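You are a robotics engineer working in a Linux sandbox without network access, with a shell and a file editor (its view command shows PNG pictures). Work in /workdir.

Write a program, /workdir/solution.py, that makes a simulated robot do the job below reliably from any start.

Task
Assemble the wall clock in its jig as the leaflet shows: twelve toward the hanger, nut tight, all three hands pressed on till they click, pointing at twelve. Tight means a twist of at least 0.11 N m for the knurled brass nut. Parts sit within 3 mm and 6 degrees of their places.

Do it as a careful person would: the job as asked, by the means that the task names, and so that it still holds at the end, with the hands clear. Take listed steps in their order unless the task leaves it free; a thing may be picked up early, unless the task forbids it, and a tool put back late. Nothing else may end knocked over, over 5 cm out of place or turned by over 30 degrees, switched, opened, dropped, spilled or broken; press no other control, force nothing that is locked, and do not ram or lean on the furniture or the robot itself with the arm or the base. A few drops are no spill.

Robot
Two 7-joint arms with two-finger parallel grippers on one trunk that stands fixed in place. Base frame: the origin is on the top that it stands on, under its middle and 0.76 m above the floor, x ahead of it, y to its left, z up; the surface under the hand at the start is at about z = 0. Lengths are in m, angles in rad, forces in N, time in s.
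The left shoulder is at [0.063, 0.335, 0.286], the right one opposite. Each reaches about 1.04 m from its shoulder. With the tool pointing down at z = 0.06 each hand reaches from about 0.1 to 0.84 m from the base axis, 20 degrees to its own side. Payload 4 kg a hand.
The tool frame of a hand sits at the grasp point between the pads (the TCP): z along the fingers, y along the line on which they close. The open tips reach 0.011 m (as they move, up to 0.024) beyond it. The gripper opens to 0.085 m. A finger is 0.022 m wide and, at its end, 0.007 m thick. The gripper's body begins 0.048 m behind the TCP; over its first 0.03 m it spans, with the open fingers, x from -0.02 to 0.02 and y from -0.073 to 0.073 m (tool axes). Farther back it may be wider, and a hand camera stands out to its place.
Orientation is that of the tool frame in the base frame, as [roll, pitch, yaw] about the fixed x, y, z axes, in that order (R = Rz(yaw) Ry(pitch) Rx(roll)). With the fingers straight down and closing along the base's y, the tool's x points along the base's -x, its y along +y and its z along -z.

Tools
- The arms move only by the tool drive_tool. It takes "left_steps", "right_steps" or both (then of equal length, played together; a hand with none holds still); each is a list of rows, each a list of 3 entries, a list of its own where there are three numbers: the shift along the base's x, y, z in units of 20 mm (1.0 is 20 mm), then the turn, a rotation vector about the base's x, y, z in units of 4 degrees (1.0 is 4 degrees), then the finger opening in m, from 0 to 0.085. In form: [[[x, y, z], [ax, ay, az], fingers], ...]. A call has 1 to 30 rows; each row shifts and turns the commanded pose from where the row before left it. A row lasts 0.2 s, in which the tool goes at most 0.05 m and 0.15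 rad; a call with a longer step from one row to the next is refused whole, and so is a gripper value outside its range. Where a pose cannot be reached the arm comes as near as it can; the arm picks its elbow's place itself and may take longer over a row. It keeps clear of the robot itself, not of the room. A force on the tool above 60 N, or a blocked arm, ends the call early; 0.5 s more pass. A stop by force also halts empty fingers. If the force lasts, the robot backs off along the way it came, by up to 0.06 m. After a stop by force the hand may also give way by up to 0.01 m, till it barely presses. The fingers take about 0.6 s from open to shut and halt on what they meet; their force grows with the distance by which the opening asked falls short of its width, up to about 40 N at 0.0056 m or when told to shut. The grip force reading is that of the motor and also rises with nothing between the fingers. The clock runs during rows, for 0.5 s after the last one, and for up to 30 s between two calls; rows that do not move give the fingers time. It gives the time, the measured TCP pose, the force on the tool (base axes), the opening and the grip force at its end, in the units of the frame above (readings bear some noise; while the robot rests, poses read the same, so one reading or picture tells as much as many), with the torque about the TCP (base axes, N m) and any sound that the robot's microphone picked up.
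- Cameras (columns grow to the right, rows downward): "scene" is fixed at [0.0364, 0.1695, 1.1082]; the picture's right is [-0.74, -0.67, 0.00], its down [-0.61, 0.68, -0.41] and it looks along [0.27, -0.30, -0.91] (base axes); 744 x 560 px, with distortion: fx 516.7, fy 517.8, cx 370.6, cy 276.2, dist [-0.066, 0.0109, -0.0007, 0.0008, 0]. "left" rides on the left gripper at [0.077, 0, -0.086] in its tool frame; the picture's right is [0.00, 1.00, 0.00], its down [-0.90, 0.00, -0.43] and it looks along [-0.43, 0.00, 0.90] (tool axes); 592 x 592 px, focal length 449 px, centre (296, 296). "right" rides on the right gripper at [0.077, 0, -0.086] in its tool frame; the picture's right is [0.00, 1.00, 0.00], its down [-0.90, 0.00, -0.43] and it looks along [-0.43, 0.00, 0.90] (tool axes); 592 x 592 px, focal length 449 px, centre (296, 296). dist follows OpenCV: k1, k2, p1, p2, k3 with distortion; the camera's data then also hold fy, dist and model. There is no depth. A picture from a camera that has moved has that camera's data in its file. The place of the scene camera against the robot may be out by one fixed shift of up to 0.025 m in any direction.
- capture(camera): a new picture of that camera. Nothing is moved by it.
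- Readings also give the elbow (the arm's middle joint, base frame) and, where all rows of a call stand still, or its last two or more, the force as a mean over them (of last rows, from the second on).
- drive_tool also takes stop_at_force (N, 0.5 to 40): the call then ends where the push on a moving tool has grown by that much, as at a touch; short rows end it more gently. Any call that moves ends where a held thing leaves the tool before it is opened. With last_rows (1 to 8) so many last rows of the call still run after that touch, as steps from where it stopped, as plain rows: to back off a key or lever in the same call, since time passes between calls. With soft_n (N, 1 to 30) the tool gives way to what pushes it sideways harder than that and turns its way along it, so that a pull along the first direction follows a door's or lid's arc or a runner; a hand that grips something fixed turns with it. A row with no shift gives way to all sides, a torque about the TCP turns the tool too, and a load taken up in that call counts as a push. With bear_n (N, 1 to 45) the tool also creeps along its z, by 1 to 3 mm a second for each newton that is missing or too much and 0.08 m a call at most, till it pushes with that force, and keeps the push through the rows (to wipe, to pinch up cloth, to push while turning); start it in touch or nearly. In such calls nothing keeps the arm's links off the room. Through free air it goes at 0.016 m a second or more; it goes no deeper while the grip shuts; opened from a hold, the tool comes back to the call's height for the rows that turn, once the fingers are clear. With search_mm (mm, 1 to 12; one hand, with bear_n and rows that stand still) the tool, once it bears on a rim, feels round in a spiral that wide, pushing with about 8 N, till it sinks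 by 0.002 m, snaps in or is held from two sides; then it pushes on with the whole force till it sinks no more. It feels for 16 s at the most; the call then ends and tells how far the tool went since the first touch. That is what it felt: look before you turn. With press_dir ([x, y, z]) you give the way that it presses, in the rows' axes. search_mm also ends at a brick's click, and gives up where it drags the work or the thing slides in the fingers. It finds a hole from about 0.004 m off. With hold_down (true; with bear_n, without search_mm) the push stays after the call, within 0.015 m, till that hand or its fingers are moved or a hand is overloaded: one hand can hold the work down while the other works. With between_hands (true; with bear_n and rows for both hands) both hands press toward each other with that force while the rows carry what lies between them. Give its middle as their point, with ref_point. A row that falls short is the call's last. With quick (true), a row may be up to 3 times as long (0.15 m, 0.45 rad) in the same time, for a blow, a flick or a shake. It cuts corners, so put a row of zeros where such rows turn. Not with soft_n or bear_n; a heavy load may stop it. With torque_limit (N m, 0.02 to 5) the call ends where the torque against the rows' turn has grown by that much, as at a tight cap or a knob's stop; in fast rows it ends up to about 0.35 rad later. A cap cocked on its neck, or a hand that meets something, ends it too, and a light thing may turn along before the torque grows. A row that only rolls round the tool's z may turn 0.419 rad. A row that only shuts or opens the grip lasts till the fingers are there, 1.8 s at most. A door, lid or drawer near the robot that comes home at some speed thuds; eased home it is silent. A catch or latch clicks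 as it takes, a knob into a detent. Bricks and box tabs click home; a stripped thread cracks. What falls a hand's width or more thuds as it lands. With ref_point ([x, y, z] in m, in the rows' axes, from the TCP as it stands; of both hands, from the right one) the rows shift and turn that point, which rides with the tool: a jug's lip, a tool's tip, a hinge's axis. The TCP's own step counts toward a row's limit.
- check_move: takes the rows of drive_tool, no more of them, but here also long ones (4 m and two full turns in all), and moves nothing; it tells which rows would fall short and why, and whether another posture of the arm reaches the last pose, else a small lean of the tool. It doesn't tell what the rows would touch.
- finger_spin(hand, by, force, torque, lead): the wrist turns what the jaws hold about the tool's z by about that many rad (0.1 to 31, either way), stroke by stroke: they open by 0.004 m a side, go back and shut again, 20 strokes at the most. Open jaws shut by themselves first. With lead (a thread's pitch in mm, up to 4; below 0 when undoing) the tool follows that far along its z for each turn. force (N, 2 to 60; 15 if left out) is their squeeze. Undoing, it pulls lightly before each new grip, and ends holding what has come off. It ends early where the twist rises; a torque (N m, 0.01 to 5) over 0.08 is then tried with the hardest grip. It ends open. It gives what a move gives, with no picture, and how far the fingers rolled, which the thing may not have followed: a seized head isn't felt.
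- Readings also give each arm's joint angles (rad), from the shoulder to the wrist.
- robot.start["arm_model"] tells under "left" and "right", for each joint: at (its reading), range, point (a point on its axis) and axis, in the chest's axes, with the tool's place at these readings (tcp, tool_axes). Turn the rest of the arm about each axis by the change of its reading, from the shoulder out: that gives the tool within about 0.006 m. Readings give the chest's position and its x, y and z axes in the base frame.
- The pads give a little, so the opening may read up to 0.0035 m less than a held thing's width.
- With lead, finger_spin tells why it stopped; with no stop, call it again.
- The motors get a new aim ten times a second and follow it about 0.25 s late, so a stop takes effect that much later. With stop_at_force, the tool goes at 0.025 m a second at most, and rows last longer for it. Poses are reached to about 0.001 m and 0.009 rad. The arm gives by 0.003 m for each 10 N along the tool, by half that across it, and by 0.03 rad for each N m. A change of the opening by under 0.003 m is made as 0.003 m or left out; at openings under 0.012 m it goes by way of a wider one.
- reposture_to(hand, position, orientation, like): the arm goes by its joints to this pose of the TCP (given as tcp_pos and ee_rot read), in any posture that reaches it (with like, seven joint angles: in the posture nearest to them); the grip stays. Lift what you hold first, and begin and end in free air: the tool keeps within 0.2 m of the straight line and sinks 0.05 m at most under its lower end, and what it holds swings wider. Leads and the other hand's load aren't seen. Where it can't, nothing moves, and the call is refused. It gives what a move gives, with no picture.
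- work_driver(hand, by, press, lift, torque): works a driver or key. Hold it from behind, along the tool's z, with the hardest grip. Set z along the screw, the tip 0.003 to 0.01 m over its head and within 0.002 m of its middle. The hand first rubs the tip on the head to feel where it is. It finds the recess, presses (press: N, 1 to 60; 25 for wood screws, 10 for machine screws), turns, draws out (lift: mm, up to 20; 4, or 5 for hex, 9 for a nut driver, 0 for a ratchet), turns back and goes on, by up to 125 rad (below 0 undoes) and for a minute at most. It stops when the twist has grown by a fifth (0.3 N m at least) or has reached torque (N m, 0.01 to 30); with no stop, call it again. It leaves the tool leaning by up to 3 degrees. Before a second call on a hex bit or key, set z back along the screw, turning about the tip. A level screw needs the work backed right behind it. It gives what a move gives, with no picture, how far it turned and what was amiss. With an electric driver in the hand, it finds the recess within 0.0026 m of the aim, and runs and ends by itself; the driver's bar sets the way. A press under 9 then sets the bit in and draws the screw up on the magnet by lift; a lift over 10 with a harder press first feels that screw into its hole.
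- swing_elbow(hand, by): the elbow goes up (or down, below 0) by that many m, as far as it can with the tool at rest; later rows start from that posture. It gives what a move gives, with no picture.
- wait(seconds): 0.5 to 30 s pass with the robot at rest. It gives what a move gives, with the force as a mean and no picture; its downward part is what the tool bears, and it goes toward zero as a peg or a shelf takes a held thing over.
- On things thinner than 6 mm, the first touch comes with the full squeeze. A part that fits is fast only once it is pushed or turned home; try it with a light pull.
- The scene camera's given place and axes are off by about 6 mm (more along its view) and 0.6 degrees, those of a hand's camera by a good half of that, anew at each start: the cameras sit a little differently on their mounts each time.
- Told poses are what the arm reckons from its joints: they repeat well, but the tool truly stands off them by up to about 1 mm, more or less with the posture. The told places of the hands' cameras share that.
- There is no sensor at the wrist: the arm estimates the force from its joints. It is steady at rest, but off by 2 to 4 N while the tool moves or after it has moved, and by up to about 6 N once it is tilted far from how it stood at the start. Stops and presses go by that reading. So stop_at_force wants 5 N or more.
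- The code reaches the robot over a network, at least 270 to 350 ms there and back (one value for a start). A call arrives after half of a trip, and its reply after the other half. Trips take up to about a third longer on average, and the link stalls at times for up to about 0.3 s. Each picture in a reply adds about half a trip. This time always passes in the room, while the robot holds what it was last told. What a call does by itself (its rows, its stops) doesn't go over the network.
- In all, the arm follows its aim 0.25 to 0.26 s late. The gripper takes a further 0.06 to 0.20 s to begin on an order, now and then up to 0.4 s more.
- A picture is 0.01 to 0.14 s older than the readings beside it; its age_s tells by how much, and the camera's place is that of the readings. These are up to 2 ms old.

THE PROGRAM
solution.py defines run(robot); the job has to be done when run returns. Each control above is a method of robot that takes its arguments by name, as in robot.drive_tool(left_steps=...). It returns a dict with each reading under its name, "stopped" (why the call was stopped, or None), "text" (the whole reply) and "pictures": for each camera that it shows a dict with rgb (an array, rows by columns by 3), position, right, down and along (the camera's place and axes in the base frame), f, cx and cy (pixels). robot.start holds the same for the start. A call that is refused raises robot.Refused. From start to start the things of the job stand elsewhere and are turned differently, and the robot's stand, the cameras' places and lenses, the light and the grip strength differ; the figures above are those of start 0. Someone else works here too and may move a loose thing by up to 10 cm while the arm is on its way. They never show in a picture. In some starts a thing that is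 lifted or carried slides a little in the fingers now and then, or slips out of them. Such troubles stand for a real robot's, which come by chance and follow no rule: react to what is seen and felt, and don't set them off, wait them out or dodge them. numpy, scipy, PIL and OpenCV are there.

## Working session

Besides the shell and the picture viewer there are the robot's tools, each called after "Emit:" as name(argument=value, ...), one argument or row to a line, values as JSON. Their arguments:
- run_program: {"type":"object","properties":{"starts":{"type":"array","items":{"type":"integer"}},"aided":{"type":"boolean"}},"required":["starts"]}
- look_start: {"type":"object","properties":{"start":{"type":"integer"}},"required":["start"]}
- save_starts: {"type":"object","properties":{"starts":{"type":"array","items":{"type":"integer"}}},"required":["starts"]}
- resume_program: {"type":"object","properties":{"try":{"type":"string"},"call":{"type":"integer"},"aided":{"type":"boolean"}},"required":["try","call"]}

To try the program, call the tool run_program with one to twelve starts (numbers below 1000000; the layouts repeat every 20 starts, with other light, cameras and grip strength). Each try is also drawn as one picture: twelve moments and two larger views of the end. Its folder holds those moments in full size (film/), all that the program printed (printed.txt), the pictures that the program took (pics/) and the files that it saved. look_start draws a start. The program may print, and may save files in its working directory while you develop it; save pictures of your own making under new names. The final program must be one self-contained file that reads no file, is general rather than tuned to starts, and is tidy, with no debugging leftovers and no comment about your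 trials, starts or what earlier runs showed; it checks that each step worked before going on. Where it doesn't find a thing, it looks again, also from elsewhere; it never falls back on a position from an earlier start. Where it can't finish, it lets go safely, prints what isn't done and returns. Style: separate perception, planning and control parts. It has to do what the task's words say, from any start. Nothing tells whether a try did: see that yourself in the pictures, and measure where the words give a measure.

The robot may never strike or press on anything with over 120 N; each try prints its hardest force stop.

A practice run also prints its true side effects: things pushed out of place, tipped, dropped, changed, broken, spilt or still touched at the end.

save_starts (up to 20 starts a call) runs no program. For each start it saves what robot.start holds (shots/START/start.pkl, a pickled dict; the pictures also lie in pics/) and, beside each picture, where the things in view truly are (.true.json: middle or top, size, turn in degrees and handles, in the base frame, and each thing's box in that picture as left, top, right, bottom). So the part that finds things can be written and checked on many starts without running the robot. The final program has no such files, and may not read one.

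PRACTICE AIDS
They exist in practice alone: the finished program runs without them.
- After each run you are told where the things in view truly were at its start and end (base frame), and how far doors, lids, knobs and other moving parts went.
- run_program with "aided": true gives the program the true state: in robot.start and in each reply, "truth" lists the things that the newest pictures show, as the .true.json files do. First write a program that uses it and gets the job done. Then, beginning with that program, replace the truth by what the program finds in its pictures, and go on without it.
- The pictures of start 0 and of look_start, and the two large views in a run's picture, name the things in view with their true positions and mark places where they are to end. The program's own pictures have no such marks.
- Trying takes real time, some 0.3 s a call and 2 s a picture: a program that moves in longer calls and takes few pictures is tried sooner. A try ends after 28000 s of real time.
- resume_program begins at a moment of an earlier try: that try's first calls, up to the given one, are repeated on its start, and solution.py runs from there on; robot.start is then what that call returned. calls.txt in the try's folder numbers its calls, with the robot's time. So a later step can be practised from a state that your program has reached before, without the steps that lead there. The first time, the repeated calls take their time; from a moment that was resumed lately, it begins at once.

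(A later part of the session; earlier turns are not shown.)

Emit:
run_program(
  starts=[845,850,851,852,853,854,855,856,857,858,859,860],
  aided=true,
)

```text
start 845: the program ran to its end; ended at 1353 s after 531 calls; force stops 0; side effects: none; picture: runs/045_start845/film.png
truly, at the start (base frame, m): rubber gasket middle [0.357, -0.005, 0.054], turned -90.0 degrees; berry clock dial middle [0.305, 0.33, 0.057], turned -55.0 degrees; steel washer middle [0.357, -0.07, 0.053], turned -90.0 degrees; knurled brass nut middle [0.357, -0.132, 0.054], turned -90.0 degrees; hour hand middle [0.26, -0.005, 0.057], turned -90.0 degrees; minute hand middle [0.271, -0.069, 0.057], turned -90.0 degrees; second hand middle [0.271, -0.132, 0.058], turned -90.0 degrees; leaflet middle [0.63, -0.115, 0.373], turned -90.0 degrees; drying box knob middle [0.494, -0.254, 0.08], turned to -35.0 degrees (shut -35.0, open 35.0); drying box door middle [0.501, -0.076, 0.127], turned to 0.0 degrees (shut 0.0, open 110.0); drying box plug middle [0.42, -0.448, 0.16], turned 180.0 degrees; clock movement middle [0.318, 0.13, 0.066], turned -90.0 degrees; clock work board middle [0.305, 0.13, 0.03], turned -90.0 degrees; press screw middle [0.72, 0.319, 0.203], turned to 0.0 degrees (shut 0.0, open 1620.0); drying box cord middle [0.471, -0.39, 0.031]; press ram middle [0.72, 0.3, 0.101], slid to 0.0 (shut 0.0, open 0.036)
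truly, at the end (base frame, m): berry clock dial middle [0.306, 0.13, 0.067], turned -87.0 degrees; steel washer middle [0.277, 0.13, 0.066], turned -56.0 degrees; knurled brass nut middle [0.357, -0.132, 0.054], turned -90.0 degrees; hour hand middle [0.26, -0.005, 0.057], turned -90.0 degrees; minute hand middle [0.271, -0.069, 0.057], turned -90.0 degrees; second hand middle [0.271, -0.132, 0.058], turned -90.0 degrees; clock movement middle [0.318, 0.13, 0.066], turned -90.0 degrees; clock work board middle [0.305, 0.13, 0.03], turned -90.0 degrees; drying box door middle [0.501, -0.076, 0.127], turned to 0.0 degrees (shut 0.0, open 110.0); leaflet middle [0.63, -0.115, 0.373], turned -90.0 degrees; mixing cup middle [0.432, 0.508, 0.035], turned -90.0 degrees; drying box knob middle [0.494, -0.254, 0.08], turned to -35.0 degrees (shut -35.0, open 35.0)
truly, parts that move: drying box knob turns from -35 (shut) to 35 (open) degrees: -35 at the start, -35 to -35 on the way, -35 at the end; drying box door turns from 0 (shut) to 110 (open) degrees: 0 at the start, 0 to 0 on the way, 0 at the end; press screw turns from 0 (shut) to 1620 (open) degrees: 0 at the start, 0 to 0 on the way, 0 at the end; press ram slides from 0 (shut) to 36 (open) mm: 0 at the start, 0 to 0 on the way, 0 at the end; press plate slides from 0 (shut) to 14 (open) mm: -0 at the start, -0 to -0 on the way, -0 at the end; kitchen scale tare button slides from 0 (shut) to 2 (open) mm: -0 at the start, -0 to -0 on the way, -0 at the end
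Traceback (most recent call last):
  File "solution.py", line 2123, in run
    try: _run(_Spy(robot))
         ~~~~^^^^^^^^^^^^^
  File "solution.py", line 2005, in run
    assembler.assemble()
    ~~~~~~~~~~~~~~~~~~^^
  File "solution.py", line 2094, in _lab
    t0=_CTX['clock']; n=_regain(s,part,14,vary); _say('RESULT',part.name,n,'t %.0f'%(_CTX['clock']-t0),'dial',_tr(DIAL))
                        ~~~~~~~^^^^^^^^^^^^^^^^
  File "solution.py", line 2063, in _regain
    s.take_hold(part); s.lift(); s.failed_grasps.clear(); s.review_hold()
    ~~~~~~~~~~~^^^^^^
  File "solution.py", line 1721, in take_hold
    self.drag_clear(part, *drag)
    ~~~~~~~~~~~~~~~^^^^^^^^^^^^^
  File "solution.py", line 1697, in drag_clear
    arm.feel(shift(z=-2) @ tool, 5)
    ~~~~~~~~^^^^^^^^^^^^^^^^^^^^^^^
  File "solution.py", line 2045, in new
    r=old(*a,**k)
  File "solution.py", line 1195, in feel
    stopped = self.drive(self.steps_through([goal], stride), stop_at_force=force)
  File "solution.py", line 2045, in new
    r=old(*a,**k)
  File "solution.py", line 1166, in drive
    self.reply = self.robot.drive_tool(**{self.side + "_steps": rows}, **options)
                 ~~~~~~~~~~~~~~~~~~~~~^^^^^^^^^^^^^^^^^^^^^^^^^^^^^^^^^^^^^^^^^^^
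  File "solution.py", line 2030, in f
    if _CTX['clock']>_LIMIT[0] or time.process_time()>_LIMIT[1]: raise RuntimeError('out of time')
                                                                 ^^^^^^^^^^^^^^^^^^^^^^^^^^^^^^^^^
RuntimeError: out of time

start 850: the program ran to its end; ended at 1295 s after 398 calls; force stops 0; side effects: none; picture: runs/045_start850/film.png
truly, at the start (base frame, m): rubber gasket middle [0.357, -0.055, 0.054], turned -90.0 degrees; berry clock dial middle [0.305, 0.28, 0.057], turned -55.0 degrees; steel washer middle [0.357, -0.12, 0.053], turned -90.0 degrees; knurled brass nut middle [0.357, -0.182, 0.054], turned -90.0 degrees; hour hand middle [0.26, -0.055, 0.057], turned -90.0 degrees; minute hand middle [0.271, -0.119, 0.057], turned -90.0 degrees; second hand middle [0.271, -0.182, 0.058], turned -90.0 degrees; drying box plug middle [0.42, -0.498, 0.16], turned 180.0 degrees; leaflet middle [0.63, -0.165, 0.373], turned -90.0 degrees; drying box knob middle [0.494, -0.304, 0.08], turned to -35.0 degrees (shut -35.0, open 35.0); drying box cord middle [0.471, -0.44, 0.031]; clock movement middle [0.318, 0.08, 0.066], turned -90.0 degrees; clock work board middle [0.305, 0.08, 0.03], turned -90.0 degrees; drying box door middle [0.501, -0.126, 0.127], turned to 0.0 degrees (shut 0.0, open 110.0); press screw middle [0.72, 0.269, 0.203], turned to 0.0 degrees (shut 0.0, open 1620.0)
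truly, at the end (base frame, m): berry clock dial middle [0.304, 0.079, 0.067], turned -90.0 degrees; knurled brass nut middle [0.305, 0.079, 0.071], turned -108.0 degrees; hour hand middle [0.379, 0.069, 0.064], turned -92.0 degrees; minute hand middle [0.271, -0.119, 0.057], turned -90.0 degrees; second hand middle [0.271, -0.182, 0.058], turned -90.0 degrees; clock work board middle [0.305, 0.08, 0.03], turned -90.0 degrees; leaflet middle [0.63, -0.165, 0.373], turned -90.0 degrees; drying box door middle [0.501, -0.126, 0.127], turned to 0.0 degrees (shut 0.0, open 110.0)
truly, parts that move: drying box knob turns from -35 (shut) to 35 (open) degrees: -35 at the start, -35 to -35 on the way, -35 at the end; drying box door turns from 0 (shut) to 110 (open) degrees: 0 at the start, 0 to 0 on the way, 0 at the end; press screw turns from 0 (shut) to 1620 (open) degrees: 0 at the start, 0 to 0 on the way, 0 at the end; press plate slides from 0 (shut) to 14 (open) mm: -0 at the start, -0 to -0 on the way, -0 at the end; kitchen scale tare button slides from 0 (shut) to 2 (open) mm: -0 at the start, -0 to -0 on the way, -0 at the end
Stopped: the hour hand was not found
Not fitted: gasket, dial, washer, nut, hour hand, minute hand, second hand

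start 851: the program ran to its end; ended at 1352 s after 596 calls; force stops 0; side effects: none; picture: runs/045_start851/film.png
truly, at the start (base frame, m): rubber gasket middle [0.357, -0.005, 0.054], turned -90.0 degrees; berry clock dial middle [0.305, 0.33, 0.057], turned -55.0 degrees; steel washer middle [0.357, -0.07, 0.053], turned -90.0 degrees; knurled brass nut middle [0.357, -0.132, 0.054], turned -90.0 degrees; hour hand middle [0.26, -0.005, 0.057], turned -90.0 degrees; minute hand middle [0.271, -0.069, 0.057], turned -90.0 degrees; second hand middle [0.271, -0.132, 0.058], turned -90.0 degrees; drying box knob middle [0.494, -0.254, 0.08], turned to -35.0 degrees (shut -35.0, open 35.0); drying box door middle [0.501, -0.076, 0.127], turned to 0.0 degrees (shut 0.0, open 110.0); leaflet middle [0.63, -0.115, 0.373], turned -90.0 degrees; drying box plug middle [0.42, -0.448, 0.16], turned 180.0 degrees; drying box cord middle [0.471, -0.39, 0.031]; clock movement middle [0.318, 0.13, 0.066], turned -90.0 degrees; clock work board middle [0.305, 0.13, 0.03], turned -90.0 degrees; press screw middle [0.72, 0.319, 0.203], turned to 0.0 degrees (shut 0.0, open 1620.0); press ram middle [0.72, 0.3, 0.101], slid to 0.0 (shut 0.0, open 0.036)
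truly, at the end (base frame, m): berry clock dial middle [0.304, 0.129, 0.067], turned -82.0 degrees; steel washer middle [0.33, 0.129, 0.066], turned -148.0 degrees; knurled brass nut middle [0.357, -0.132, 0.054], turned -90.0 degrees; hour hand middle [0.26, -0.005, 0.057], turned -90.0 degrees; minute hand middle [0.271, -0.069, 0.057], turned -90.0 degrees; second hand middle [0.271, -0.132, 0.058], turned -90.0 degrees; clock movement middle [0.318, 0.129, 0.066], turned -90.0 degrees; clock work board middle [0.305, 0.13, 0.03], turned -90.0 degrees; drying box door middle [0.501, -0.076, 0.127], turned to 0.0 degrees (shut 0.0, open 110.0); leaflet middle [0.63, -0.115, 0.373], turned -90.0 degrees; mixing cup middle [0.432, 0.508, 0.035], turned -90.0 degrees; drying box knob middle [0.494, -0.254, 0.08], turned to -35.0 degrees (shut -35.0, open 35.0); press ram middle [0.72, 0.3, 0.101], slid to 0.0 (shut 0.0, open 0.036); press plate middle [0.72, 0.3, 0.069], slid to -0.0 (shut 0.0, open 0.014); press screw middle [0.72, 0.319, 0.203], turned to 0.0 degrees (shut 0.0, open 1620.0); bead bowl middle [0.55, 0.49, 0.023], turned -90.0 degrees
truly, parts that move: drying box knob turns from -35 (shut) to 35 (open) degrees: -35 at the start, -35 to -35 on the way, -35 at the end; drying box door turns from 0 (shut) to 110 (open) degrees: 0 at the start, 0 to 0 on the way, 0 at the end; press screw turns from 0 (shut) to 1620 (open) degrees: 0 at the start, 0 to 0 on the way, 0 at the end; press ram slides from 0 (shut) to 36 (open) mm: 0 at the start, 0 to 0 on the way, 0 at the end; press plate slides from 0 (shut) to 14 (open) mm: -0 at the start, -0 to -0 on the way, -0 at the end; kitchen scale tare button slides from 0 (shut) to 2 (open) mm: -0 at the start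, -0 to -0 on the way, -0 at the end
Traceback (most recent call last):
  File "solution.py", line 2123, in run
    try: _run(_Spy(robot))
         ~~~~^^^^^^^^^^^^^
  File "solution.py", line 2005, in run
    assembler.assemble()
    ~~~~~~~~~~~~~~~~~~^^
  File "solution.py", line 2094, in _lab
    t0=_CTX['clock']; n=_regain(s,part,14,vary); _say('RESULT',part.name,n,'t %.0f'%(_CTX['clock']-t0),'dial',_tr(DIAL))
                        ~~~~~~~^^^^^^^^^^^^^^^^
  File "solution.py", line 2061, in _regain
    upset=False; s.arm.ease(); s.eyes.find(part)
                               ~~~~~~~~~~~^^^^^^
  File "solution.py", line 1562, in find
    found, self.views = self.search(part)
                        ~~~~~~~~~~~^^^^^^
  File "solution.py", line 1536, in search
    findings.append(self.inspect(part, place))
                    ~~~~~~~~~~~~^^^^^^^^^^^^^
  File "solution.py", line 2045, in new
    r=old(*a,**k)
  File "solution.py", line 1509, in inspect
    views = [self.peer_at(place, height, *stance) for stance in [(150, 24), (60, 24), (0, 9)]]
             ~~~~~~~~~~~~^^^^^^^^^^^^^^^^^^^^^^^^
  File "solution.py", line 1356, in peer_at
    return self.look_at(target, *stance)
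           ~~~~~~~~~~~~^^^^^^^^^^^^^^^^^
  File "solution.py", line 1351, in look_at
    return self.look()
           ~~~~~~~~~^^
  File "solution.py", line 1335, in look
    return self.arm.photograph(self.camera, self.scene and self.scene.poses.get(DIAL))
           ~~~~~~~~~~~~~~~~~~~^^^^^^^^^^^^^^^^^^^^^^^^^^^^^^^^^^^^^^^^^^^^^^^^^^^^^^^^
  File "solution.py", line 1236, in photograph
    picture = self.robot.capture(camera="left")["pictures"]["left"]
              ~~~~~~~~~~~~~~~~~~^^^^^^^^^^^^^^^
  File "solution.py", line 2030, in f
    if _CTX['clock']>_LIMIT[0] or time.process_time()>_LIMIT[1]: raise RuntimeError('out of time')
                                                                 ^^^^^^^^^^^^^^^^^^^^^^^^^^^^^^^^^
RuntimeError: out of time

start 852: the program ran to its end; ended at 984 s after 297 calls; force stops 0; side effects: none; picture: runs/045_start852/film.png
truly, at the start (base frame, m): rubber gasket middle [0.307, -0.055, 0.054], turned -90.0 degrees; berry clock dial middle [0.255, 0.28, 0.057], turned -55.0 degrees; steel washer middle [0.307, -0.12, 0.053], turned -90.0 degrees; knurled brass nut middle [0.307, -0.182, 0.054], turned -90.0 degrees; hour hand middle [0.21, -0.055, 0.057], turned -90.0 degrees; minute hand middle [0.221, -0.119, 0.057], turned -90.0 degrees; second hand middle [0.221, -0.182, 0.058], turned -90.0 degrees; drying box plug middle [0.37, -0.498, 0.16], turned 180.0 degrees; leaflet middle [0.591, -0.167, 0.373], turned -89.0 degrees; drying box knob middle [0.444, -0.304, 0.08], turned to -35.0 degrees (shut -35.0, open 35.0); drying box cord middle [0.421, -0.44, 0.031]; drying box door middle [0.451, -0.126, 0.127], turned to 0.0 degrees (shut 0.0, open 110.0); press screw middle [0.67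, 0.269, 0.203], turned to 0.0 degrees (shut 0.0, open 1620.0); clock movement middle [0.268, 0.08, 0.066], turned -90.0 degrees; press ram middle [0.67, 0.25, 0.101], slid to 0.0 (shut 0.0, open 0.036); clock work board middle [0.255, 0.08, 0.03], turned -90.0 degrees
truly, at the end (base frame, m): berry clock dial middle [0.255, 0.08, 0.067], turned -91.0 degrees; steel washer middle [0.256, 0.08, 0.066], turned -95.0 degrees; knurled brass nut middle [0.255, 0.08, 0.071], turned -107.0 degrees; hour hand middle [0.21, -0.055, 0.057], turned -90.0 degrees; minute hand middle [0.137, 0.092, 0.001], turned 168.0 degrees; second hand middle [0.221, -0.182, 0.058], turned -90.0 degrees; clock movement middle [0.268, 0.08, 0.066], turned -90.0 degrees; clock work board middle [0.255, 0.08, 0.03], turned -90.0 degrees; leaflet middle [0.591, -0.167, 0.373], turned -89.0 degrees; drying box door middle [0.451, -0.126, 0.127], turned to 0.0 degrees (shut 0.0, open 110.0)
truly, parts that move: drying box knob turns from -35 (shut) to 35 (open) degrees: -35 at the start, -35 to -35 on the way, -35 at the end; drying box door turns from 0 (shut) to 110 (open) degrees: 0 at the start, 0 to 0 on the way, 0 at the end; press screw turns from 0 (shut) to 1620 (open) degrees: 0 at the start, 0 to 0 on the way, 0 at the end; press ram slides from 0 (shut) to 36 (open) mm: 0 at the start, 0 to 0 on the way, 0 at the end; press plate slides from 0 (shut) to 14 (open) mm: -0 at the start, -0 to -0 on the way, -0 at the end
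Stopped: it found no way there; nothing moved
Not fitted: gasket, dial, washer, nut, hour hand, minute hand, second hand

start 853: the program ran to its end; ended at 1351 s after 449 calls; force stops 0; side effects: none; picture: runs/045_start853/film.png
truly, at the start (base frame, m): rubber gasket middle [0.357, -0.105, 0.054], turned -90.0 degrees; berry clock dial middle [0.305, 0.23, 0.057], turned -55.0 degrees; steel washer middle [0.357, -0.17, 0.053], turned -90.0 degrees; knurled brass nut middle [0.357, -0.232, 0.054], turned -90.0 degrees; hour hand middle [0.26, -0.105, 0.057], turned -90.0 degrees; minute hand middle [0.271, -0.169, 0.057], turned -90.0 degrees; second hand middle [0.271, -0.232, 0.058], turned -90.0 degrees; drying box plug middle [0.42, -0.548, 0.16], turned 180.0 degrees; leaflet middle [0.63, -0.215, 0.373], turned -90.0 degrees; drying box knob middle [0.494, -0.354, 0.08], turned to -35.0 degrees (shut -35.0, open 35.0); drying box door middle [0.501, -0.176, 0.127], turned to 0.0 degrees (shut 0.0, open 110.0); drying box cord middle [0.471, -0.49, 0.031]; clock movement middle [0.318, 0.03, 0.066], turned -90.0 degrees; press screw middle [0.72, 0.219, 0.203], turned to 0.0 degrees (shut 0.0, open 1620.0); clock work board middle [0.305, 0.03, 0.03], turned -90.0 degrees; press ram middle [0.72, 0.2, 0.101], slid to 0.0 (shut 0.0, open 0.036)
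truly, at the end (base frame, m): berry clock dial middle [0.306, 0.031, 0.067], turned -90.0 degrees; steel washer middle [0.305, 0.031, 0.066], turned -91.0 degrees; knurled brass nut middle [0.305, 0.03, 0.071], turned -111.0 degrees; hour hand middle [0.262, 0.077, 0.074], turned -176.0 degrees; minute hand middle [0.271, -0.169, 0.057], turned -90.0 degrees; second hand middle [0.271, -0.232, 0.058], turned -90.0 degrees; clock movement middle [0.318, 0.03, 0.066], turned -90.0 degrees; clock work board middle [0.305, 0.03, 0.03], turned -90.0 degrees; leaflet middle [0.63, -0.215, 0.373], turned -90.0 degrees; drying box door middle [0.501, -0.176, 0.127], turned to 0.0 degrees (shut 0.0, open 110.0); mixing cup middle [0.432, 0.408, 0.035], turned -90.0 degrees
truly, parts that move: drying box knob turns from -35 (shut) to 35 (open) degrees: -35 at the start, -35 to -35 on the way, -35 at the end; drying box door turns from 0 (shut) to 110 (open) degrees: 0 at the start, 0 to 0 on the way, 0 at the end; press screw turns from 0 (shut) to 1620 (open) degrees: 0 at the start, 0 to 0 on the way, 0 at the end; press ram slides from 0 (shut) to 36 (open) mm: 0 at the start, 0 to 0 on the way, 0 at the end; kitchen scale tare button slides from 0 (shut) to 2 (open) mm: -0 at the start, -0 to -0 on the way, -0 at the end; press plate slides from 0 (shut) to 14 (open) mm: -0 at the start, -0 to -0 on the way, -0 at the end
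Traceback (most recent call last):
  File "solution.py", line 2123, in run
    try: _run(_Spy(robot))
         ~~~~^^^^^^^^^^^^^
  File "solution.py", line 2005, in run
    assembler.assemble()
    ~~~~~~~~~~~~~~~~~~^^
  File "solution.py", line 2094, in _lab
    t0=_CTX['clock']; n=_regain(s,part,14,vary); _say('RESULT',part.name,n,'t %.0f'%(_CTX['clock']-t0),'dial',_tr(DIAL))
                        ~~~~~~~^^^^^^^^^^^^^^^^
  File "solution.py", line 2061, in _regain
    upset=False; s.arm.ease(); s.eyes.find(part)
                               ~~~~~~~~~~~^^^^^^
  File "solution.py", line 1562, in find
    found, self.views = self.search(part)
                        ~~~~~~~~~~~^^^^^^
  File "solution.py", line 1536, in search
    findings.append(self.inspect(part, place))
                    ~~~~~~~~~~~~^^^^^^^^^^^^^
  File "solution.py", line 2045, in new
    r=old(*a,**k)
  File "solution.py", line 1509, in inspect
    views = [self.peer_at(place, height, *stance) for stance in [(150, 24), (60, 24), (0, 9)]]
             ~~~~~~~~~~~~^^^^^^^^^^^^^^^^^^^^^^^^
  File "solution.py", line 1356, in peer_at
    return self.look_at(target, *stance)
           ~~~~~~~~~~~~^^^^^^^^^^^^^^^^^
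  File "solution.py", line 1351, in look_at
    return self.look()
           ~~~~~~~~~^^
  File "solution.py", line 1335, in look
    return self.arm.photograph(self.camera, self.scene and self.scene.poses.get(DIAL))
           ~~~~~~~~~~~~~~~~~~~^^^^^^^^^^^^^^^^^^^^^^^^^^^^^^^^^^^^^^^^^^^^^^^^^^^^^^^^
  File "solution.py", line 1236, in photograph
    picture = self.robot.capture(camera="left")["pictures"]["left"]
              ~~~~~~~~~~~~~~~~~~^^^^^^^^^^^^^^^
  File "solution.py", line 2030, in f
    if _CTX['clock']>_LIMIT[0] or time.process_time()>_LIMIT[1]: raise RuntimeError('out of time')
                                                                 ^^^^^^^^^^^^^^^^^^^^^^^^^^^^^^^^^
RuntimeError: out of time

start 854: the program ran to its end; ended at 1352 s after 550 calls; force stops 0; side effects: none; picture: runs/045_start854/film.png
truly, at the start (base frame, m): rubber gasket middle [0.307, -0.005, 0.054], turned -90.0 degrees; berry clock dial middle [0.255, 0.33, 0.057], turned -55.0 degrees; steel washer middle [0.307, -0.07, 0.053], turned -90.0 degrees; knurled brass nut middle [0.307, -0.132, 0.054], turned -90.0 degrees; hour hand middle [0.21, -0.005, 0.057], turned -90.0 degrees; minute hand middle [0.221, -0.069, 0.057], turned -90.0 degrees; second hand middle [0.221, -0.132, 0.058], turned -90.0 degrees; leaflet middle [0.573, -0.113, 0.373], turned -90.0 degrees; drying box knob middle [0.444, -0.254, 0.08], turned to -35.0 degrees (shut -35.0, open 35.0); drying box door middle [0.451, -0.076, 0.127], turned to 0.0 degrees (shut 0.0, open 110.0); drying box plug middle [0.37, -0.448, 0.16], turned 180.0 degrees; press screw middle [0.67, 0.319, 0.203], turned to 0.0 degrees (shut 0.0, open 1620.0); clock movement middle [0.268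, 0.13, 0.066], turned -90.0 degrees; drying box cord middle [0.421, -0.39, 0.031]; clock work board middle [0.255, 0.13, 0.03], turned -90.0 degrees; press ram middle [0.67, 0.3, 0.101], slid to 0.0 (shut 0.0, open 0.036)
truly, at the end (base frame, m): berry clock dial middle [0.256, 0.129, 0.067], turned -95.0 degrees; steel washer middle [0.256, 0.147, 0.066], turned -39.0 degrees; knurled brass nut middle [0.307, -0.132, 0.054], turned -90.0 degrees; hour hand middle [0.211, -0.005, 0.057], turned -90.0 degrees; minute hand middle [0.221, -0.069, 0.057], turned -90.0 degrees; second hand middle [0.221, -0.132, 0.058], turned -90.0 degrees; clock movement middle [0.268, 0.13, 0.066], turned -90.0 degrees; clock work board middle [0.255, 0.13, 0.03], turned -90.0 degrees; drying box door middle [0.451, -0.076, 0.127], turned to 0.0 degrees (shut 0.0, open 110.0); leaflet middle [0.573, -0.113, 0.373], turned -90.0 degrees; mixing cup middle [0.382, 0.508, 0.035], turned -90.0 degrees; press ram middle [0.67, 0.3, 0.101], slid to 0.0 (shut 0.0, open 0.036); press plate middle [0.67, 0.3, 0.069], slid to -0.0 (shut 0.0, open 0.014); press screw middle [0.67, 0.319, 0.203], turned to 0.0 degrees (shut 0.0, open 1620.0); bead bowl middle [0.5, 0.49, 0.023], turned -90.0 degrees; drying box knob middle [0.444, -0.254, 0.08], turned to -35.0 degrees (shut -35.0, open 35.0)
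truly, parts that move: drying box knob turns from -35 (shut) to 35 (open) degrees: -35 at the start, -35 to -35 on the way, -35 at the end; drying box door turns from 0 (shut) to 110 (open) degrees: 0 at the start, 0 to 0 on the way, 0 at the end; press screw turns from 0 (shut) to 1620 (open) degrees: 0 at the start, 0 to 0 on the way, 0 at the end; press ram slides from 0 (shut) to 36 (open) mm: 0 at the start, 0 to 0 on the way, 0 at the end; press plate slides from 0 (shut) to 14 (open) mm: -0 at the start, -0 to -0 on the way, -0 at the end
Traceback (most recent call last):
  File "solution.py", line 2123, in run
    try: _run(_Spy(robot))
         ~~~~^^^^^^^^^^^^^
  File "solution.py", line 2005, in run
    assembler.assemble()
    ~~~~~~~~~~~~~~~~~~^^
  File "solution.py", line 2094, in _lab
    t0=_CTX['clock']; n=_regain(s,part,14,vary); _say('RESULT',part.name,n,'t %.0f'%(_CTX['clock']-t0),'dial',_tr(DIAL))
                        ~~~~~~~^^^^^^^^^^^^^^^^
  File "solution.py", line 2061, in _regain
    upset=False; s.arm.ease(); s.eyes.find(part)
                               ~~~~~~~~~~~^^^^^^
  File "solution.py", line 1552, in find
    views, least = [self.look_at(part.middle(pose), 230 if part is DIAL else 150)], SEEN + 0.1
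                    ~~~~~~~~~~~~^^^^^^^^^^^^^^^^^^^^^^^^^^^^^^^^^^^^^^^^^^^^^^^^^
  File "solution.py", line 1351, in look_at
    return self.look()
           ~~~~~~~~~^^
  File "solution.py", line 1335, in look
    return self.arm.photograph(self.camera, self.scene and self.scene.poses.get(DIAL))
           ~~~~~~~~~~~~~~~~~~~^^^^^^^^^^^^^^^^^^^^^^^^^^^^^^^^^^^^^^^^^^^^^^^^^^^^^^^^
  File "solution.py", line 1236, in photograph
    picture = self.robot.capture(camera="left")["pictures"]["left"]
              ~~~~~~~~~~~~~~~~~~^^^^^^^^^^^^^^^
  File "solution.py", line 2030, in f
    if _CTX['clock']>_LIMIT[0] or time.process_time()>_LIMIT[1]: raise RuntimeError('out of time')
                                                                 ^^^^^^^^^^^^^^^^^^^^^^^^^^^^^^^^^
RuntimeError: out of time

start 855: the program ran to its end; ended at 1352 s after 543 calls; force stops 0; side effects: none; picture: runs/045_start855/film.png
truly, at the start (base frame, m): rubber gasket middle [0.357, -0.005, 0.054], turned -90.0 degrees; berry clock dial middle [0.305, 0.33, 0.057], turned -55.0 degrees; steel washer middle [0.357, -0.07, 0.053], turned -90.0 degrees; knurled brass nut middle [0.357, -0.132, 0.054], turned -90.0 degrees; hour hand middle [0.26, -0.005, 0.057], turned -90.0 degrees; minute hand middle [0.271, -0.069, 0.057], turned -90.0 degrees; second hand middle [0.271, -0.132, 0.058], turned -90.0 degrees; leaflet middle [0.63, -0.115, 0.373], turned -90.0 degrees; drying box door middle [0.501, -0.076, 0.127], turned to 0.0 degrees (shut 0.0, open 110.0); clock movement middle [0.318, 0.13, 0.066], turned -90.0 degrees; clock work board middle [0.305, 0.13, 0.03], turned -90.0 degrees; drying box knob middle [0.494, -0.254, 0.08], turned to -35.0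 degrees (shut -35.0, open 35.0); drying box plug middle [0.42, -0.448, 0.16], turned 180.0 degrees; press screw middle [0.72, 0.319, 0.203], turned to 0.0 degrees (shut 0.0, open 1620.0); press ram middle [0.72, 0.3, 0.101], slid to 0.0 (shut 0.0, open 0.036); press plate middle [0.72, 0.3, 0.069], slid to -0.0 (shut 0.0, open 0.014)
truly, at the end (base frame, m): berry clock dial middle [0.306, 0.129, 0.067], turned -81.0 degrees; steel washer middle [0.341, 0.164, 0.066], turned 131.0 degrees; knurled brass nut middle [0.357, -0.132, 0.054], turned -90.0 degrees; hour hand middle [0.261, -0.005, 0.057], turned -90.0 degrees; minute hand middle [0.271, -0.069, 0.057], turned -90.0 degrees; second hand middle [0.271, -0.132, 0.058], turned -90.0 degrees; clock movement middle [0.319, 0.13, 0.066], turned -90.0 degrees; clock work board middle [0.305, 0.13, 0.03], turned -90.0 degrees; drying box door middle [0.501, -0.076, 0.127], turned to 0.0 degrees (shut 0.0, open 110.0); leaflet middle [0.63, -0.115, 0.373], turned -90.0 degrees; mixing cup middle [0.432, 0.508, 0.035], turned -90.0 degrees; bead bowl middle [0.55, 0.49, 0.023], turned -90.0 degrees; drying box knob middle [0.494, -0.254, 0.08], turned to -35.0 degrees (shut -35.0, open 35.0)
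truly, parts that move: drying box door turns from 0 (shut) to 110 (open) degrees: 0 at the start, 0 to 0 on the way, 0 at the end; drying box knob turns from -35 (shut) to 35 (open) degrees: -35 at the start, -35 to -35 on the way, -35 at the end; press screw turns from 0 (shut) to 1620 (open) degrees: 0 at the start, 0 to 0 on the way, 0 at the end; press ram slides from 0 (shut) to 36 (open) mm: 0 at the start, 0 to 0 on the way, 0 at the end; press plate slides from 0 (shut) to 14 (open) mm: -0 at the start, -0 to -0 on the way, -0 at the end; kitchen scale tare button slides from 0 (shut) to 2 (open) mm: -0 at the start, -0 to -0 on the way, -0 at the end
Traceback (most recent call last):
  File "solution.py", line 2123, in run
    try: _run(_Spy(robot))
         ~~~~^^^^^^^^^^^^^
  File "solution.py", line 2005, in run
    assembler.assemble()
    ~~~~~~~~~~~~~~~~~~^^
  File "solution.py", line 2094, in _lab
    t0=_CTX['clock']; n=_regain(s,part,14,vary); _say('RESULT',part.name,n,'t %.0f'%(_CTX['clock']-t0),'dial',_tr(DIAL))
                        ~~~~~~~^^^^^^^^^^^^^^^^
  File "solution.py", line 2063, in _regain
    s.take_hold(part); s.lift(); s.failed_grasps.clear(); s.review_hold()
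    ~~~~~~~~~~~^^^^^^
  File "solution.py", line 1721, in take_hold
    self.drag_clear(part, *drag)
    ~~~~~~~~~~~~~~~^^^^^^^^^^^^^
  File "solution.py", line 1702, in drag_clear
    arm.go_home()
    ~~~~~~~~~~~^^
  File "solution.py", line 1250, in go_home
    self.drive(self.steps_through([shift(z=230 - self.aim[2, 3]) @ self.aim], 30))
    ~~~~~~~~~~^^^^^^^^^^^^^^^^^^^^^^^^^^^^^^^^^^^^^^^^^^^^^^^^^^^^^^^^^^^^^^^^^^^^
  File "solution.py", line 2045, in new
    r=old(*a,**k)
  File "solution.py", line 1166, in drive
    self.reply = self.robot.drive_tool(**{self.side + "_steps": rows}, **options)
                 ~~~~~~~~~~~~~~~~~~~~~^^^^^^^^^^^^^^^^^^^^^^^^^^^^^^^^^^^^^^^^^^^
  File "solution.py", line 2030, in f
    if _CTX['clock']>_LIMIT[0] or time.process_time()>_LIMIT[1]: raise RuntimeError('out of time')
                                                                 ^^^^^^^^^^^^^^^^^^^^^^^^^^^^^^^^^
RuntimeError: out of time

start 856: the program ran to its end; ended at 1353 s after 412 calls; force stops 0; side effects: none; picture: runs/045_start856/film.png
truly, at the start (base frame, m): rubber gasket middle [0.307, -0.005, 0.054], turned -90.0 degrees; berry clock dial middle [0.255, 0.33, 0.057], turned -55.0 degrees; steel washer middle [0.307, -0.07, 0.053], turned -90.0 degrees; knurled brass nut middle [0.307, -0.132, 0.054], turned -90.0 degrees; hour hand middle [0.21, -0.005, 0.057], turned -90.0 degrees; minute hand middle [0.221, -0.069, 0.057], turned -90.0 degrees; second hand middle [0.221, -0.132, 0.058], turned -90.0 degrees; leaflet middle [0.58, -0.115, 0.373], turned -90.0 degrees; drying box knob middle [0.444, -0.254, 0.08], turned to -35.0 degrees (shut -35.0, open 35.0); drying box plug middle [0.37, -0.448, 0.16], turned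 180.0 degrees; drying box door middle [0.451, -0.076, 0.127], turned to 0.0 degrees (shut 0.0, open 110.0); press screw middle [0.67, 0.319, 0.203], turned to 0.0 degrees (shut 0.0, open 1620.0); drying box cord middle [0.421, -0.39, 0.031]; clock movement middle [0.268, 0.13, 0.066], turned -90.0 degrees; press ram middle [0.67, 0.3, 0.101], slid to 0.0 (shut 0.0, open 0.036); clock work board middle [0.255, 0.13, 0.03], turned -90.0 degrees
truly, at the end (base frame, m): berry clock dial middle [0.254, 0.13, 0.067], turned -91.0 degrees; steel washer middle [0.255, 0.13, 0.066], turned -94.0 degrees; knurled brass nut middle [0.254, 0.13, 0.071], turned -108.0 degrees; hour hand middle [0.21, -0.005, 0.057], turned -90.0 degrees; minute hand middle [0.221, -0.068, 0.057], turned -90.0 degrees; second hand middle [0.233, 0.196, 0.074], turned -30.0 degrees; clock movement middle [0.267, 0.13, 0.066], turned -90.0 degrees; clock work board middle [0.255, 0.13, 0.03], turned -90.0 degrees; drying box door middle [0.451, -0.076, 0.127], turned to 0.0 degrees (shut 0.0, open 110.0); leaflet middle [0.58, -0.115, 0.373], turned -90.0 degrees; drying box knob middle [0.444, -0.254, 0.08], turned to -35.0 degrees (shut -35.0, open 35.0); mixing cup middle [0.382, 0.508, 0.035], turned -90.0 degrees
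truly, parts that move: drying box knob turns from -35 (shut) to 35 (open) degrees: -35 at the start, -35 to -35 on the way, -35 at the end; drying box door turns from 0 (shut) to 110 (open) degrees: 0 at the start, 0 to 0 on the way, 0 at the end; press screw turns from 0 (shut) to 1620 (open) degrees: 0 at the start, 0 to 0 on the way, 0 at the end; press ram slides from 0 (shut) to 36 (open) mm: 0 at the start, 0 to 0 on the way, 0 at the end; press plate slides from 0 (shut) to 14 (open) mm: -0 at the start, -0 to -0 on the way, -0 at the end; kitchen scale tare button slides from 0 (shut) to 2 (open) mm: -0 at the start, -0 to -0 on the way, -0 at the end
Traceback (most recent call last):
  File "solution.py", line 2123, in run
    try: _run(_Spy(robot))
         ~~~~^^^^^^^^^^^^^
  File "solution.py", line 2005, in run
    assembler.assemble()
    ~~~~~~~~~~~~~~~~~~^^
  File "solution.py", line 2094, in _lab
    t0=_CTX['clock']; n=_regain(s,part,14,vary); _say('RESULT',part.name,n,'t %.0f'%(_CTX['clock']-t0),'dial',_tr(DIAL))
                        ~~~~~~~^^^^^^^^^^^^^^^^
  File "solution.py", line 2060, in _regain
    if upset: s.recover(); s.check_jig()
                           ~~~~~~~~~~~^^
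  File "solution.py", line 1903, in check_jig
    dial = self.eyes.find_tipped_dial() if self.scene.mounted(DIAL) else None
           ~~~~~~~~~~~~~~~~~~~~~~~~~~^^
  File "solution.py", line 2045, in new
    r=old(*a,**k)
  File "solution.py", line 1413, in find_tipped_dial
    views = [self.look_at(seat[:3, 3], 230, bearing, 20) for bearing in (90, 0)]
             ~~~~~~~~~~~~^^^^^^^^^^^^^^^^^^^^^^^^^^^^^^^
  File "solution.py", line 1351, in look_at
    return self.look()
           ~~~~~~~~~^^
  File "solution.py", line 1335, in look
    return self.arm.photograph(self.camera, self.scene and self.scene.poses.get(DIAL))
           ~~~~~~~~~~~~~~~~~~~^^^^^^^^^^^^^^^^^^^^^^^^^^^^^^^^^^^^^^^^^^^^^^^^^^^^^^^^
  File "solution.py", line 1236, in photograph
    picture = self.robot.capture(camera="left")["pictures"]["left"]
              ~~~~~~~~~~~~~~~~~~^^^^^^^^^^^^^^^
  File "solution.py", line 2030, in f
    if _CTX['clock']>_LIMIT[0] or time.process_time()>_LIMIT[1]: raise RuntimeError('out of time')
                                                                 ^^^^^^^^^^^^^^^^^^^^^^^^^^^^^^^^^
RuntimeError: out of time

start 857: the program ran to its end; ended at 1354 s after 431 calls; force stops 0; side effects: none; picture: runs/045_start857/film.png
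truly, at the start (base frame, m): rubber gasket middle [0.307, -0.005, 0.054], turned -90.0 degrees; berry clock dial middle [0.255, 0.33, 0.057], turned -55.0 degrees; steel washer middle [0.307, -0.07, 0.053], turned -90.0 degrees; knurled brass nut middle [0.307, -0.132, 0.054], turned -90.0 degrees; hour hand middle [0.21, -0.005, 0.057], turned -90.0 degrees; minute hand middle [0.221, -0.069, 0.057], turned -90.0 degrees; second hand middle [0.221, -0.132, 0.058], turned -90.0 degrees; leaflet middle [0.58, -0.115, 0.373], turned -90.0 degrees; drying box door middle [0.451, -0.076, 0.127], turned to 0.0 degrees (shut 0.0, open 110.0); drying box knob middle [0.444, -0.254, 0.08], turned to -35.0 degrees (shut -35.0, open 35.0); drying box plug middle [0.37, -0.448, 0.16], turned 180.0 degrees; clock movement middle [0.268, 0.13, 0.066], turned -90.0 degrees; clock work board middle [0.255, 0.13, 0.03], turned -90.0 degrees; drying box cord middle [0.421, -0.39, 0.031]; press screw middle [0.67, 0.319, 0.203], turned to 0.0 degrees (shut 0.0, open 1620.0)
truly, at the end (base frame, m): berry clock dial middle [0.255, 0.131, 0.067], turned -90.0 degrees; steel washer middle [0.255, 0.13, 0.066], turned -93.0 degrees; knurled brass nut middle [0.255, 0.13, 0.071], turned -107.0 degrees; hour hand middle [0.211, -0.005, 0.057], turned -90.0 degrees; minute hand middle [0.221, -0.068, 0.057], turned -90.0 degrees; second hand middle [0.298, 0.139, 0.068], turned 168.0 degrees; clock movement middle [0.268, 0.13, 0.066], turned -90.0 degrees; clock work board middle [0.255, 0.13, 0.03], turned -90.0 degrees; drying box door middle [0.451, -0.076, 0.127], turned to 0.0 degrees (shut 0.0, open 110.0); leaflet middle [0.58, -0.115, 0.373], turned -90.0 degrees; mixing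 cup middle [0.382, 0.508, 0.035], turned -90.0 degrees; press plate middle [0.67, 0.3, 0.069], slid to -0.0 (shut 0.0, open 0.014); bead bowl middle [0.5, 0.49, 0.023], turned -90.0 degrees; drying box knob middle [0.444, -0.254, 0.08], turned to -35.0 degrees (shut -35.0, open 35.0)
truly, parts that move: drying box door turns from 0 (shut) to 110 (open) degrees: 0 at the start, 0 to 0 on the way, 0 at the end; drying box knob turns from -35 (shut) to 35 (open) degrees: -35 at the start, -35 to -35 on the way, -35 at the end; press screw turns from 0 (shut) to 1620 (open) degrees: 0 at the start, 0 to 0 on the way, 0 at the end; press ram slides from 0 (shut) to 36 (open) mm: 0 at the start, 0 to 0 on the way, 0 at the end; press plate slides from 0 (shut) to 14 (open) mm: -0 at the start, -0 to -0 on the way, -0 at the end
Traceback (most recent call last):
  File "solution.py", line 2123, in run
    try: _run(_Spy(robot))
         ~~~~^^^^^^^^^^^^^
  File "solution.py", line 2005, in run
    assembler.assemble()
    ~~~~~~~~~~~~~~~~~~^^
  File "solution.py", line 2094, in _lab
    t0=_CTX['clock']; n=_regain(s,part,14,vary); _say('RESULT',part.name,n,'t %.0f'%(_CTX['clock']-t0),'dial',_tr(DIAL))
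                        ~~~~~~~^^^^^^^^^^^^^^^^
  File "solution.py", line 2061, in _regain
    upset=False; s.arm.ease(); s.eyes.find(part)
                               ~~~~~~~~~~~^^^^^^
  File "solution.py", line 1562, in find
    found, self.views = self.search(part)
                        ~~~~~~~~~~~^^^^^^
  File "solution.py", line 1536, in search
    findings.append(self.inspect(part, place))
                    ~~~~~~~~~~~~^^^^^^^^^^^^^
  File "solution.py", line 2045, in new
    r=old(*a,**k)
  File "solution.py", line 1509, in inspect
    views = [self.peer_at(place, height, *stance) for stance in [(150, 24), (60, 24), (0, 9)]]
             ~~~~~~~~~~~~^^^^^^^^^^^^^^^^^^^^^^^^
  File "solution.py", line 1356, in peer_at
    return self.look_at(target, *stance)
           ~~~~~~~~~~~~^^^^^^^^^^^^^^^^^
  File "solution.py", line 1351, in look_at
    return self.look()
           ~~~~~~~~~^^
  File "solution.py", line 1335, in look
    return self.arm.photograph(self.camera, self.scene and self.scene.poses.get(DIAL))
           ~~~~~~~~~~~~~~~~~~~^^^^^^^^^^^^^^^^^^^^^^^^^^^^^^^^^^^^^^^^^^^^^^^^^^^^^^^^
  File "solution.py", line 1236, in photograph
    picture = self.robot.capture(camera="left")["pictures"]["left"]
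              ~~~~~~~~~~~~~~~~~~^^^^^^^^^^^^^^^
  File "solution.py", line 2030, in f
    if _CTX['clock']>_LIMIT[0] or time.process_time()>_LIMIT[1]: raise RuntimeError('out of time')
                                                                 ^^^^^^^^^^^^^^^^^^^^^^^^^^^^^^^^^
RuntimeError: out of time

start 858: the program ran to its end; ended at 1350 s after 433 calls; force stops 0; side effects: none; picture: runs/045_start858/film.png
truly, at the start (base frame, m): rubber gasket middle [0.307, -0.005, 0.054], turned -90.0 degrees; berry clock dial middle [0.255, 0.33, 0.057], turned -55.0 degrees; steel washer middle [0.307, -0.07, 0.053], turned -90.0 degrees; knurled brass nut middle [0.307, -0.132, 0.054], turned -90.0 degrees; hour hand middle [0.21, -0.005, 0.057], turned -90.0 degrees; minute hand middle [0.221, -0.069, 0.057], turned -90.0 degrees; second hand middle [0.221, -0.132, 0.058], turned -90.0 degrees; leaflet middle [0.58, -0.115, 0.373], turned -90.0 degrees; drying box door middle [0.451, -0.076, 0.127], turned to 0.0 degrees (shut 0.0, open 110.0); drying box knob middle [0.444, -0.254, 0.08], turned to -35.0 degrees (shut -35.0, open 35.0); drying box plug middle [0.37, -0.448, 0.16], turned 180.0 degrees; press screw middle [0.67, 0.319, 0.203], turned to 0.0 degrees (shut 0.0, open 1620.0); clock movement middle [0.268, 0.13, 0.066], turned -90.0 degrees; clock work board middle [0.255, 0.13, 0.03], turned -90.0 degrees; press ram middle [0.67, 0.3, 0.101], slid to 0.0 (shut 0.0, open 0.036); drying box cord middle [0.421, -0.39, 0.031]
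truly, at the end (base frame, m): berry clock dial middle [0.255, 0.13, 0.067], turned -90.0 degrees; steel washer middle [0.254, 0.129, 0.066], turned -93.0 degrees; knurled brass nut middle [0.255, 0.13, 0.071], turned -108.0 degrees; hour hand middle [0.26, 0.188, 0.067], turned 70.0 degrees; minute hand middle [0.221, -0.069, 0.057], turned -90.0 degrees; second hand middle [0.221, -0.132, 0.058], turned -90.0 degrees; clock movement middle [0.268, 0.13, 0.066], turned -90.0 degrees; clock work board middle [0.255, 0.13, 0.03], turned -90.0 degrees; drying box door middle [0.451, -0.076, 0.127], turned to 0.0 degrees (shut 0.0, open 110.0); leaflet middle [0.58, -0.115, 0.373], turned -90.0 degrees
truly, parts that move: drying box door turns from 0 (shut) to 110 (open) degrees: 0 at the start, 0 to 0 on the way, 0 at the end; drying box knob turns from -35 (shut) to 35 (open) degrees: -35 at the start, -35 to -35 on the way, -35 at the end; press screw turns from 0 (shut) to 1620 (open) degrees: 0 at the start, 0 to 0 on the way, 0 at the end; press ram slides from 0 (shut) to 36 (open) mm: 0 at the start, 0 to 0 on the way, 0 at the end; press plate slides from 0 (shut) to 14 (open) mm: -0 at the start, -0 to -0 on the way, -0 at the end; kitchen scale tare button slides from 0 (shut) to 2 (open) mm: -0 at the start, -0 to -0 on the way, -0 at the end
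Traceback (most recent call last):
  File "solution.py", line 2123, in run
    try: _run(_Spy(robot))
         ~~~~^^^^^^^^^^^^^
  File "solution.py", line 2005, in run
    assembler.assemble()
    ~~~~~~~~~~~~~~~~~~^^
  File "solution.py", line 2094, in _lab
    t0=_CTX['clock']; n=_regain(s,part,14,vary); _say('RESULT',part.name,n,'t %.0f'%(_CTX['clock']-t0),'dial',_tr(DIAL))
                        ~~~~~~~^^^^^^^^^^^^^^^^
  File "solution.py", line 2060, in _regain
    if upset: s.recover(); s.check_jig()
              ~~~~~~~~~^^
  File "solution.py", line 1892, in recover
    arm.grip(max(arm.width + 6, arm.opening))
    ~~~~~~~~^^^^^^^^^^^^^^^^^^^^^^^^^^^^^^^^^
  File "solution.py", line 2101, in _g
    _grip(s,opening)
    ~~~~~^^^^^^^^^^^
  File "solution.py", line 1204, in grip
    self.drive([np.zeros(6)] * 2)
    ~~~~~~~~~~^^^^^^^^^^^^^^^^^^^
  File "solution.py", line 2045, in new
    r=old(*a,**k)
  File "solution.py", line 1166, in drive
    self.reply = self.robot.drive_tool(**{self.side + "_steps": rows}, **options)
                 ~~~~~~~~~~~~~~~~~~~~~^^^^^^^^^^^^^^^^^^^^^^^^^^^^^^^^^^^^^^^^^^^
  File "solution.py", line 2030, in f
    if _CTX['clock']>_LIMIT[0] or time.process_time()>_LIMIT[1]: raise RuntimeError('out of time')
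                                                                 ^^^^^^^^^^^^^^^^^^^^^^^^^^^^^^^^^
RuntimeError: out of time

start 859: the program ran to its end; ended at 1352 s after 550 calls; force stops 0; side effects: none; picture: runs/045_start859/film.png
truly, at the start (base frame, m): rubber gasket middle [0.307, -0.005, 0.054], turned -90.0 degrees; berry clock dial middle [0.255, 0.33, 0.057], turned -55.0 degrees; steel washer middle [0.307, -0.07, 0.053], turned -90.0 degrees; knurled brass nut middle [0.307, -0.132, 0.054], turned -90.0 degrees; hour hand middle [0.21, -0.005, 0.057], turned -90.0 degrees; minute hand middle [0.221, -0.069, 0.057], turned -90.0 degrees; second hand middle [0.221, -0.132, 0.058], turned -90.0 degrees; leaflet middle [0.587, -0.112, 0.373], turned -92.0 degrees; drying box door middle [0.451, -0.076, 0.127], turned to 0.0 degrees (shut 0.0, open 110.0); drying box knob middle [0.444, -0.254, 0.08], turned to -35.0 degrees (shut -35.0, open 35.0); press screw middle [0.67, 0.319, 0.203], turned to 0.0 degrees (shut 0.0, open 1620.0); clock movement middle [0.268, 0.13, 0.066], turned -90.0 degrees; clock work board middle [0.255, 0.13, 0.03], turned -90.0 degrees; press ram middle [0.67, 0.3, 0.101], slid to 0.0 (shut 0.0, open 0.036); press plate middle [0.67, 0.3, 0.069], slid to -0.0 (shut 0.0, open 0.014); drying box cord middle [0.421, -0.39, 0.031]
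truly, at the end (base frame, m): berry clock dial middle [0.255, 0.129, 0.067], turned -94.0 degrees; steel washer middle [0.242, 0.144, 0.066], turned -101.0 degrees; knurled brass nut middle [0.307, -0.132, 0.054], turned -90.0 degrees; hour hand middle [0.211, -0.005, 0.057], turned -90.0 degrees; minute hand middle [0.221, -0.069, 0.057], turned -90.0 degrees; second hand middle [0.221, -0.132, 0.058], turned -90.0 degrees; clock movement middle [0.268, 0.13, 0.066], turned -90.0 degrees; clock work board middle [0.255, 0.13, 0.03], turned -90.0 degrees; drying box door middle [0.451, -0.076, 0.127], turned to 0.0 degrees (shut 0.0, open 110.0); leaflet middle [0.587, -0.112, 0.373], turned -92.0 degrees; mixing cup middle [0.382, 0.508, 0.035], turned -90.0 degrees; press ram middle [0.67, 0.3, 0.101], slid to 0.0 (shut 0.0, open 0.036); press plate middle [0.67, 0.3, 0.069], slid to -0.0 (shut 0.0, open 0.014); press screw middle [0.67, 0.319, 0.203], turned to 0.0 degrees (shut 0.0, open 1620.0); bead bowl middle [0.5, 0.49, 0.023], turned -90.0 degrees; drying box knob middle [0.444, -0.254, 0.08], turned to -35.0 degrees (shut -35.0, open 35.0)
truly, parts that move: drying box door turns from 0 (shut) to 110 (open) degrees: 0 at the start, 0 to 0 on the way, 0 at the end; drying box knob turns from -35 (shut) to 35 (open) degrees: -35 at the start, -35 to -35 on the way, -35 at the end; press screw turns from 0 (shut) to 1620 (open) degrees: 0 at the start, 0 to 0 on the way, 0 at the end; press ram slides from 0 (shut) to 36 (open) mm: 0 at the start, 0 to 0 on the way, 0 at the end; press plate slides from 0 (shut) to 14 (open) mm: -0 at the start, -0 to -0 on the way, -0 at the end
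Traceback (most recent call last):
  File "solution.py", line 2123, in run
    try: _run(_Spy(robot))
         ~~~~^^^^^^^^^^^^^
  File "solution.py", line 2005, in run
    assembler.assemble()
    ~~~~~~~~~~~~~~~~~~^^
  File "solution.py", line 2094, in _lab
    t0=_CTX['clock']; n=_regain(s,part,14,vary); _say('RESULT',part.name,n,'t %.0f'%(_CTX['clock']-t0),'dial',_tr(DIAL))
                        ~~~~~~~^^^^^^^^^^^^^^^^
  File "solution.py", line 2061, in _regain
    upset=False; s.arm.ease(); s.eyes.find(part)
                               ~~~~~~~~~~~^^^^^^
  File "solution.py", line 1562, in find
    found, self.views = self.search(part)
                        ~~~~~~~~~~~^^^^^^
  File "solution.py", line 1536, in search
    findings.append(self.inspect(part, place))
                    ~~~~~~~~~~~~^^^^^^^^^^^^^
  File "solution.py", line 2045, in new
    r=old(*a,**k)
  File "solution.py", line 1509, in inspect
    views = [self.peer_at(place, height, *stance) for stance in [(150, 24), (60, 24), (0, 9)]]
             ~~~~~~~~~~~~^^^^^^^^^^^^^^^^^^^^^^^^
  File "solution.py", line 1356, in peer_at
    return self.look_at(target, *stance)
           ~~~~~~~~~~~~^^^^^^^^^^^^^^^^^
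  File "solution.py", line 1351, in look_at
    return self.look()
           ~~~~~~~~~^^
  File "solution.py", line 1335, in look
    return self.arm.photograph(self.camera, self.scene and self.scene.poses.get(DIAL))
           ~~~~~~~~~~~~~~~~~~~^^^^^^^^^^^^^^^^^^^^^^^^^^^^^^^^^^^^^^^^^^^^^^^^^^^^^^^^
  File "solution.py", line 1236, in photograph
    picture = self.robot.capture(camera="left")["pictures"]["left"]
              ~~~~~~~~~~~~~~~~~~^^^^^^^^^^^^^^^
  File "solution.py", line 2030, in f
    if _CTX['clock']>_LIMIT[0] or time.process_time()>_LIMIT[1]: raise RuntimeError('out of time')
                                                                 ^^^^^^^^^^^^^^^^^^^^^^^^^^^^^^^^^
RuntimeError: out of time

start 860: the program ran to its end; ended at 1351 s after 440 calls; force stops 0; side effects: none; picture: runs/045_start860/film.png
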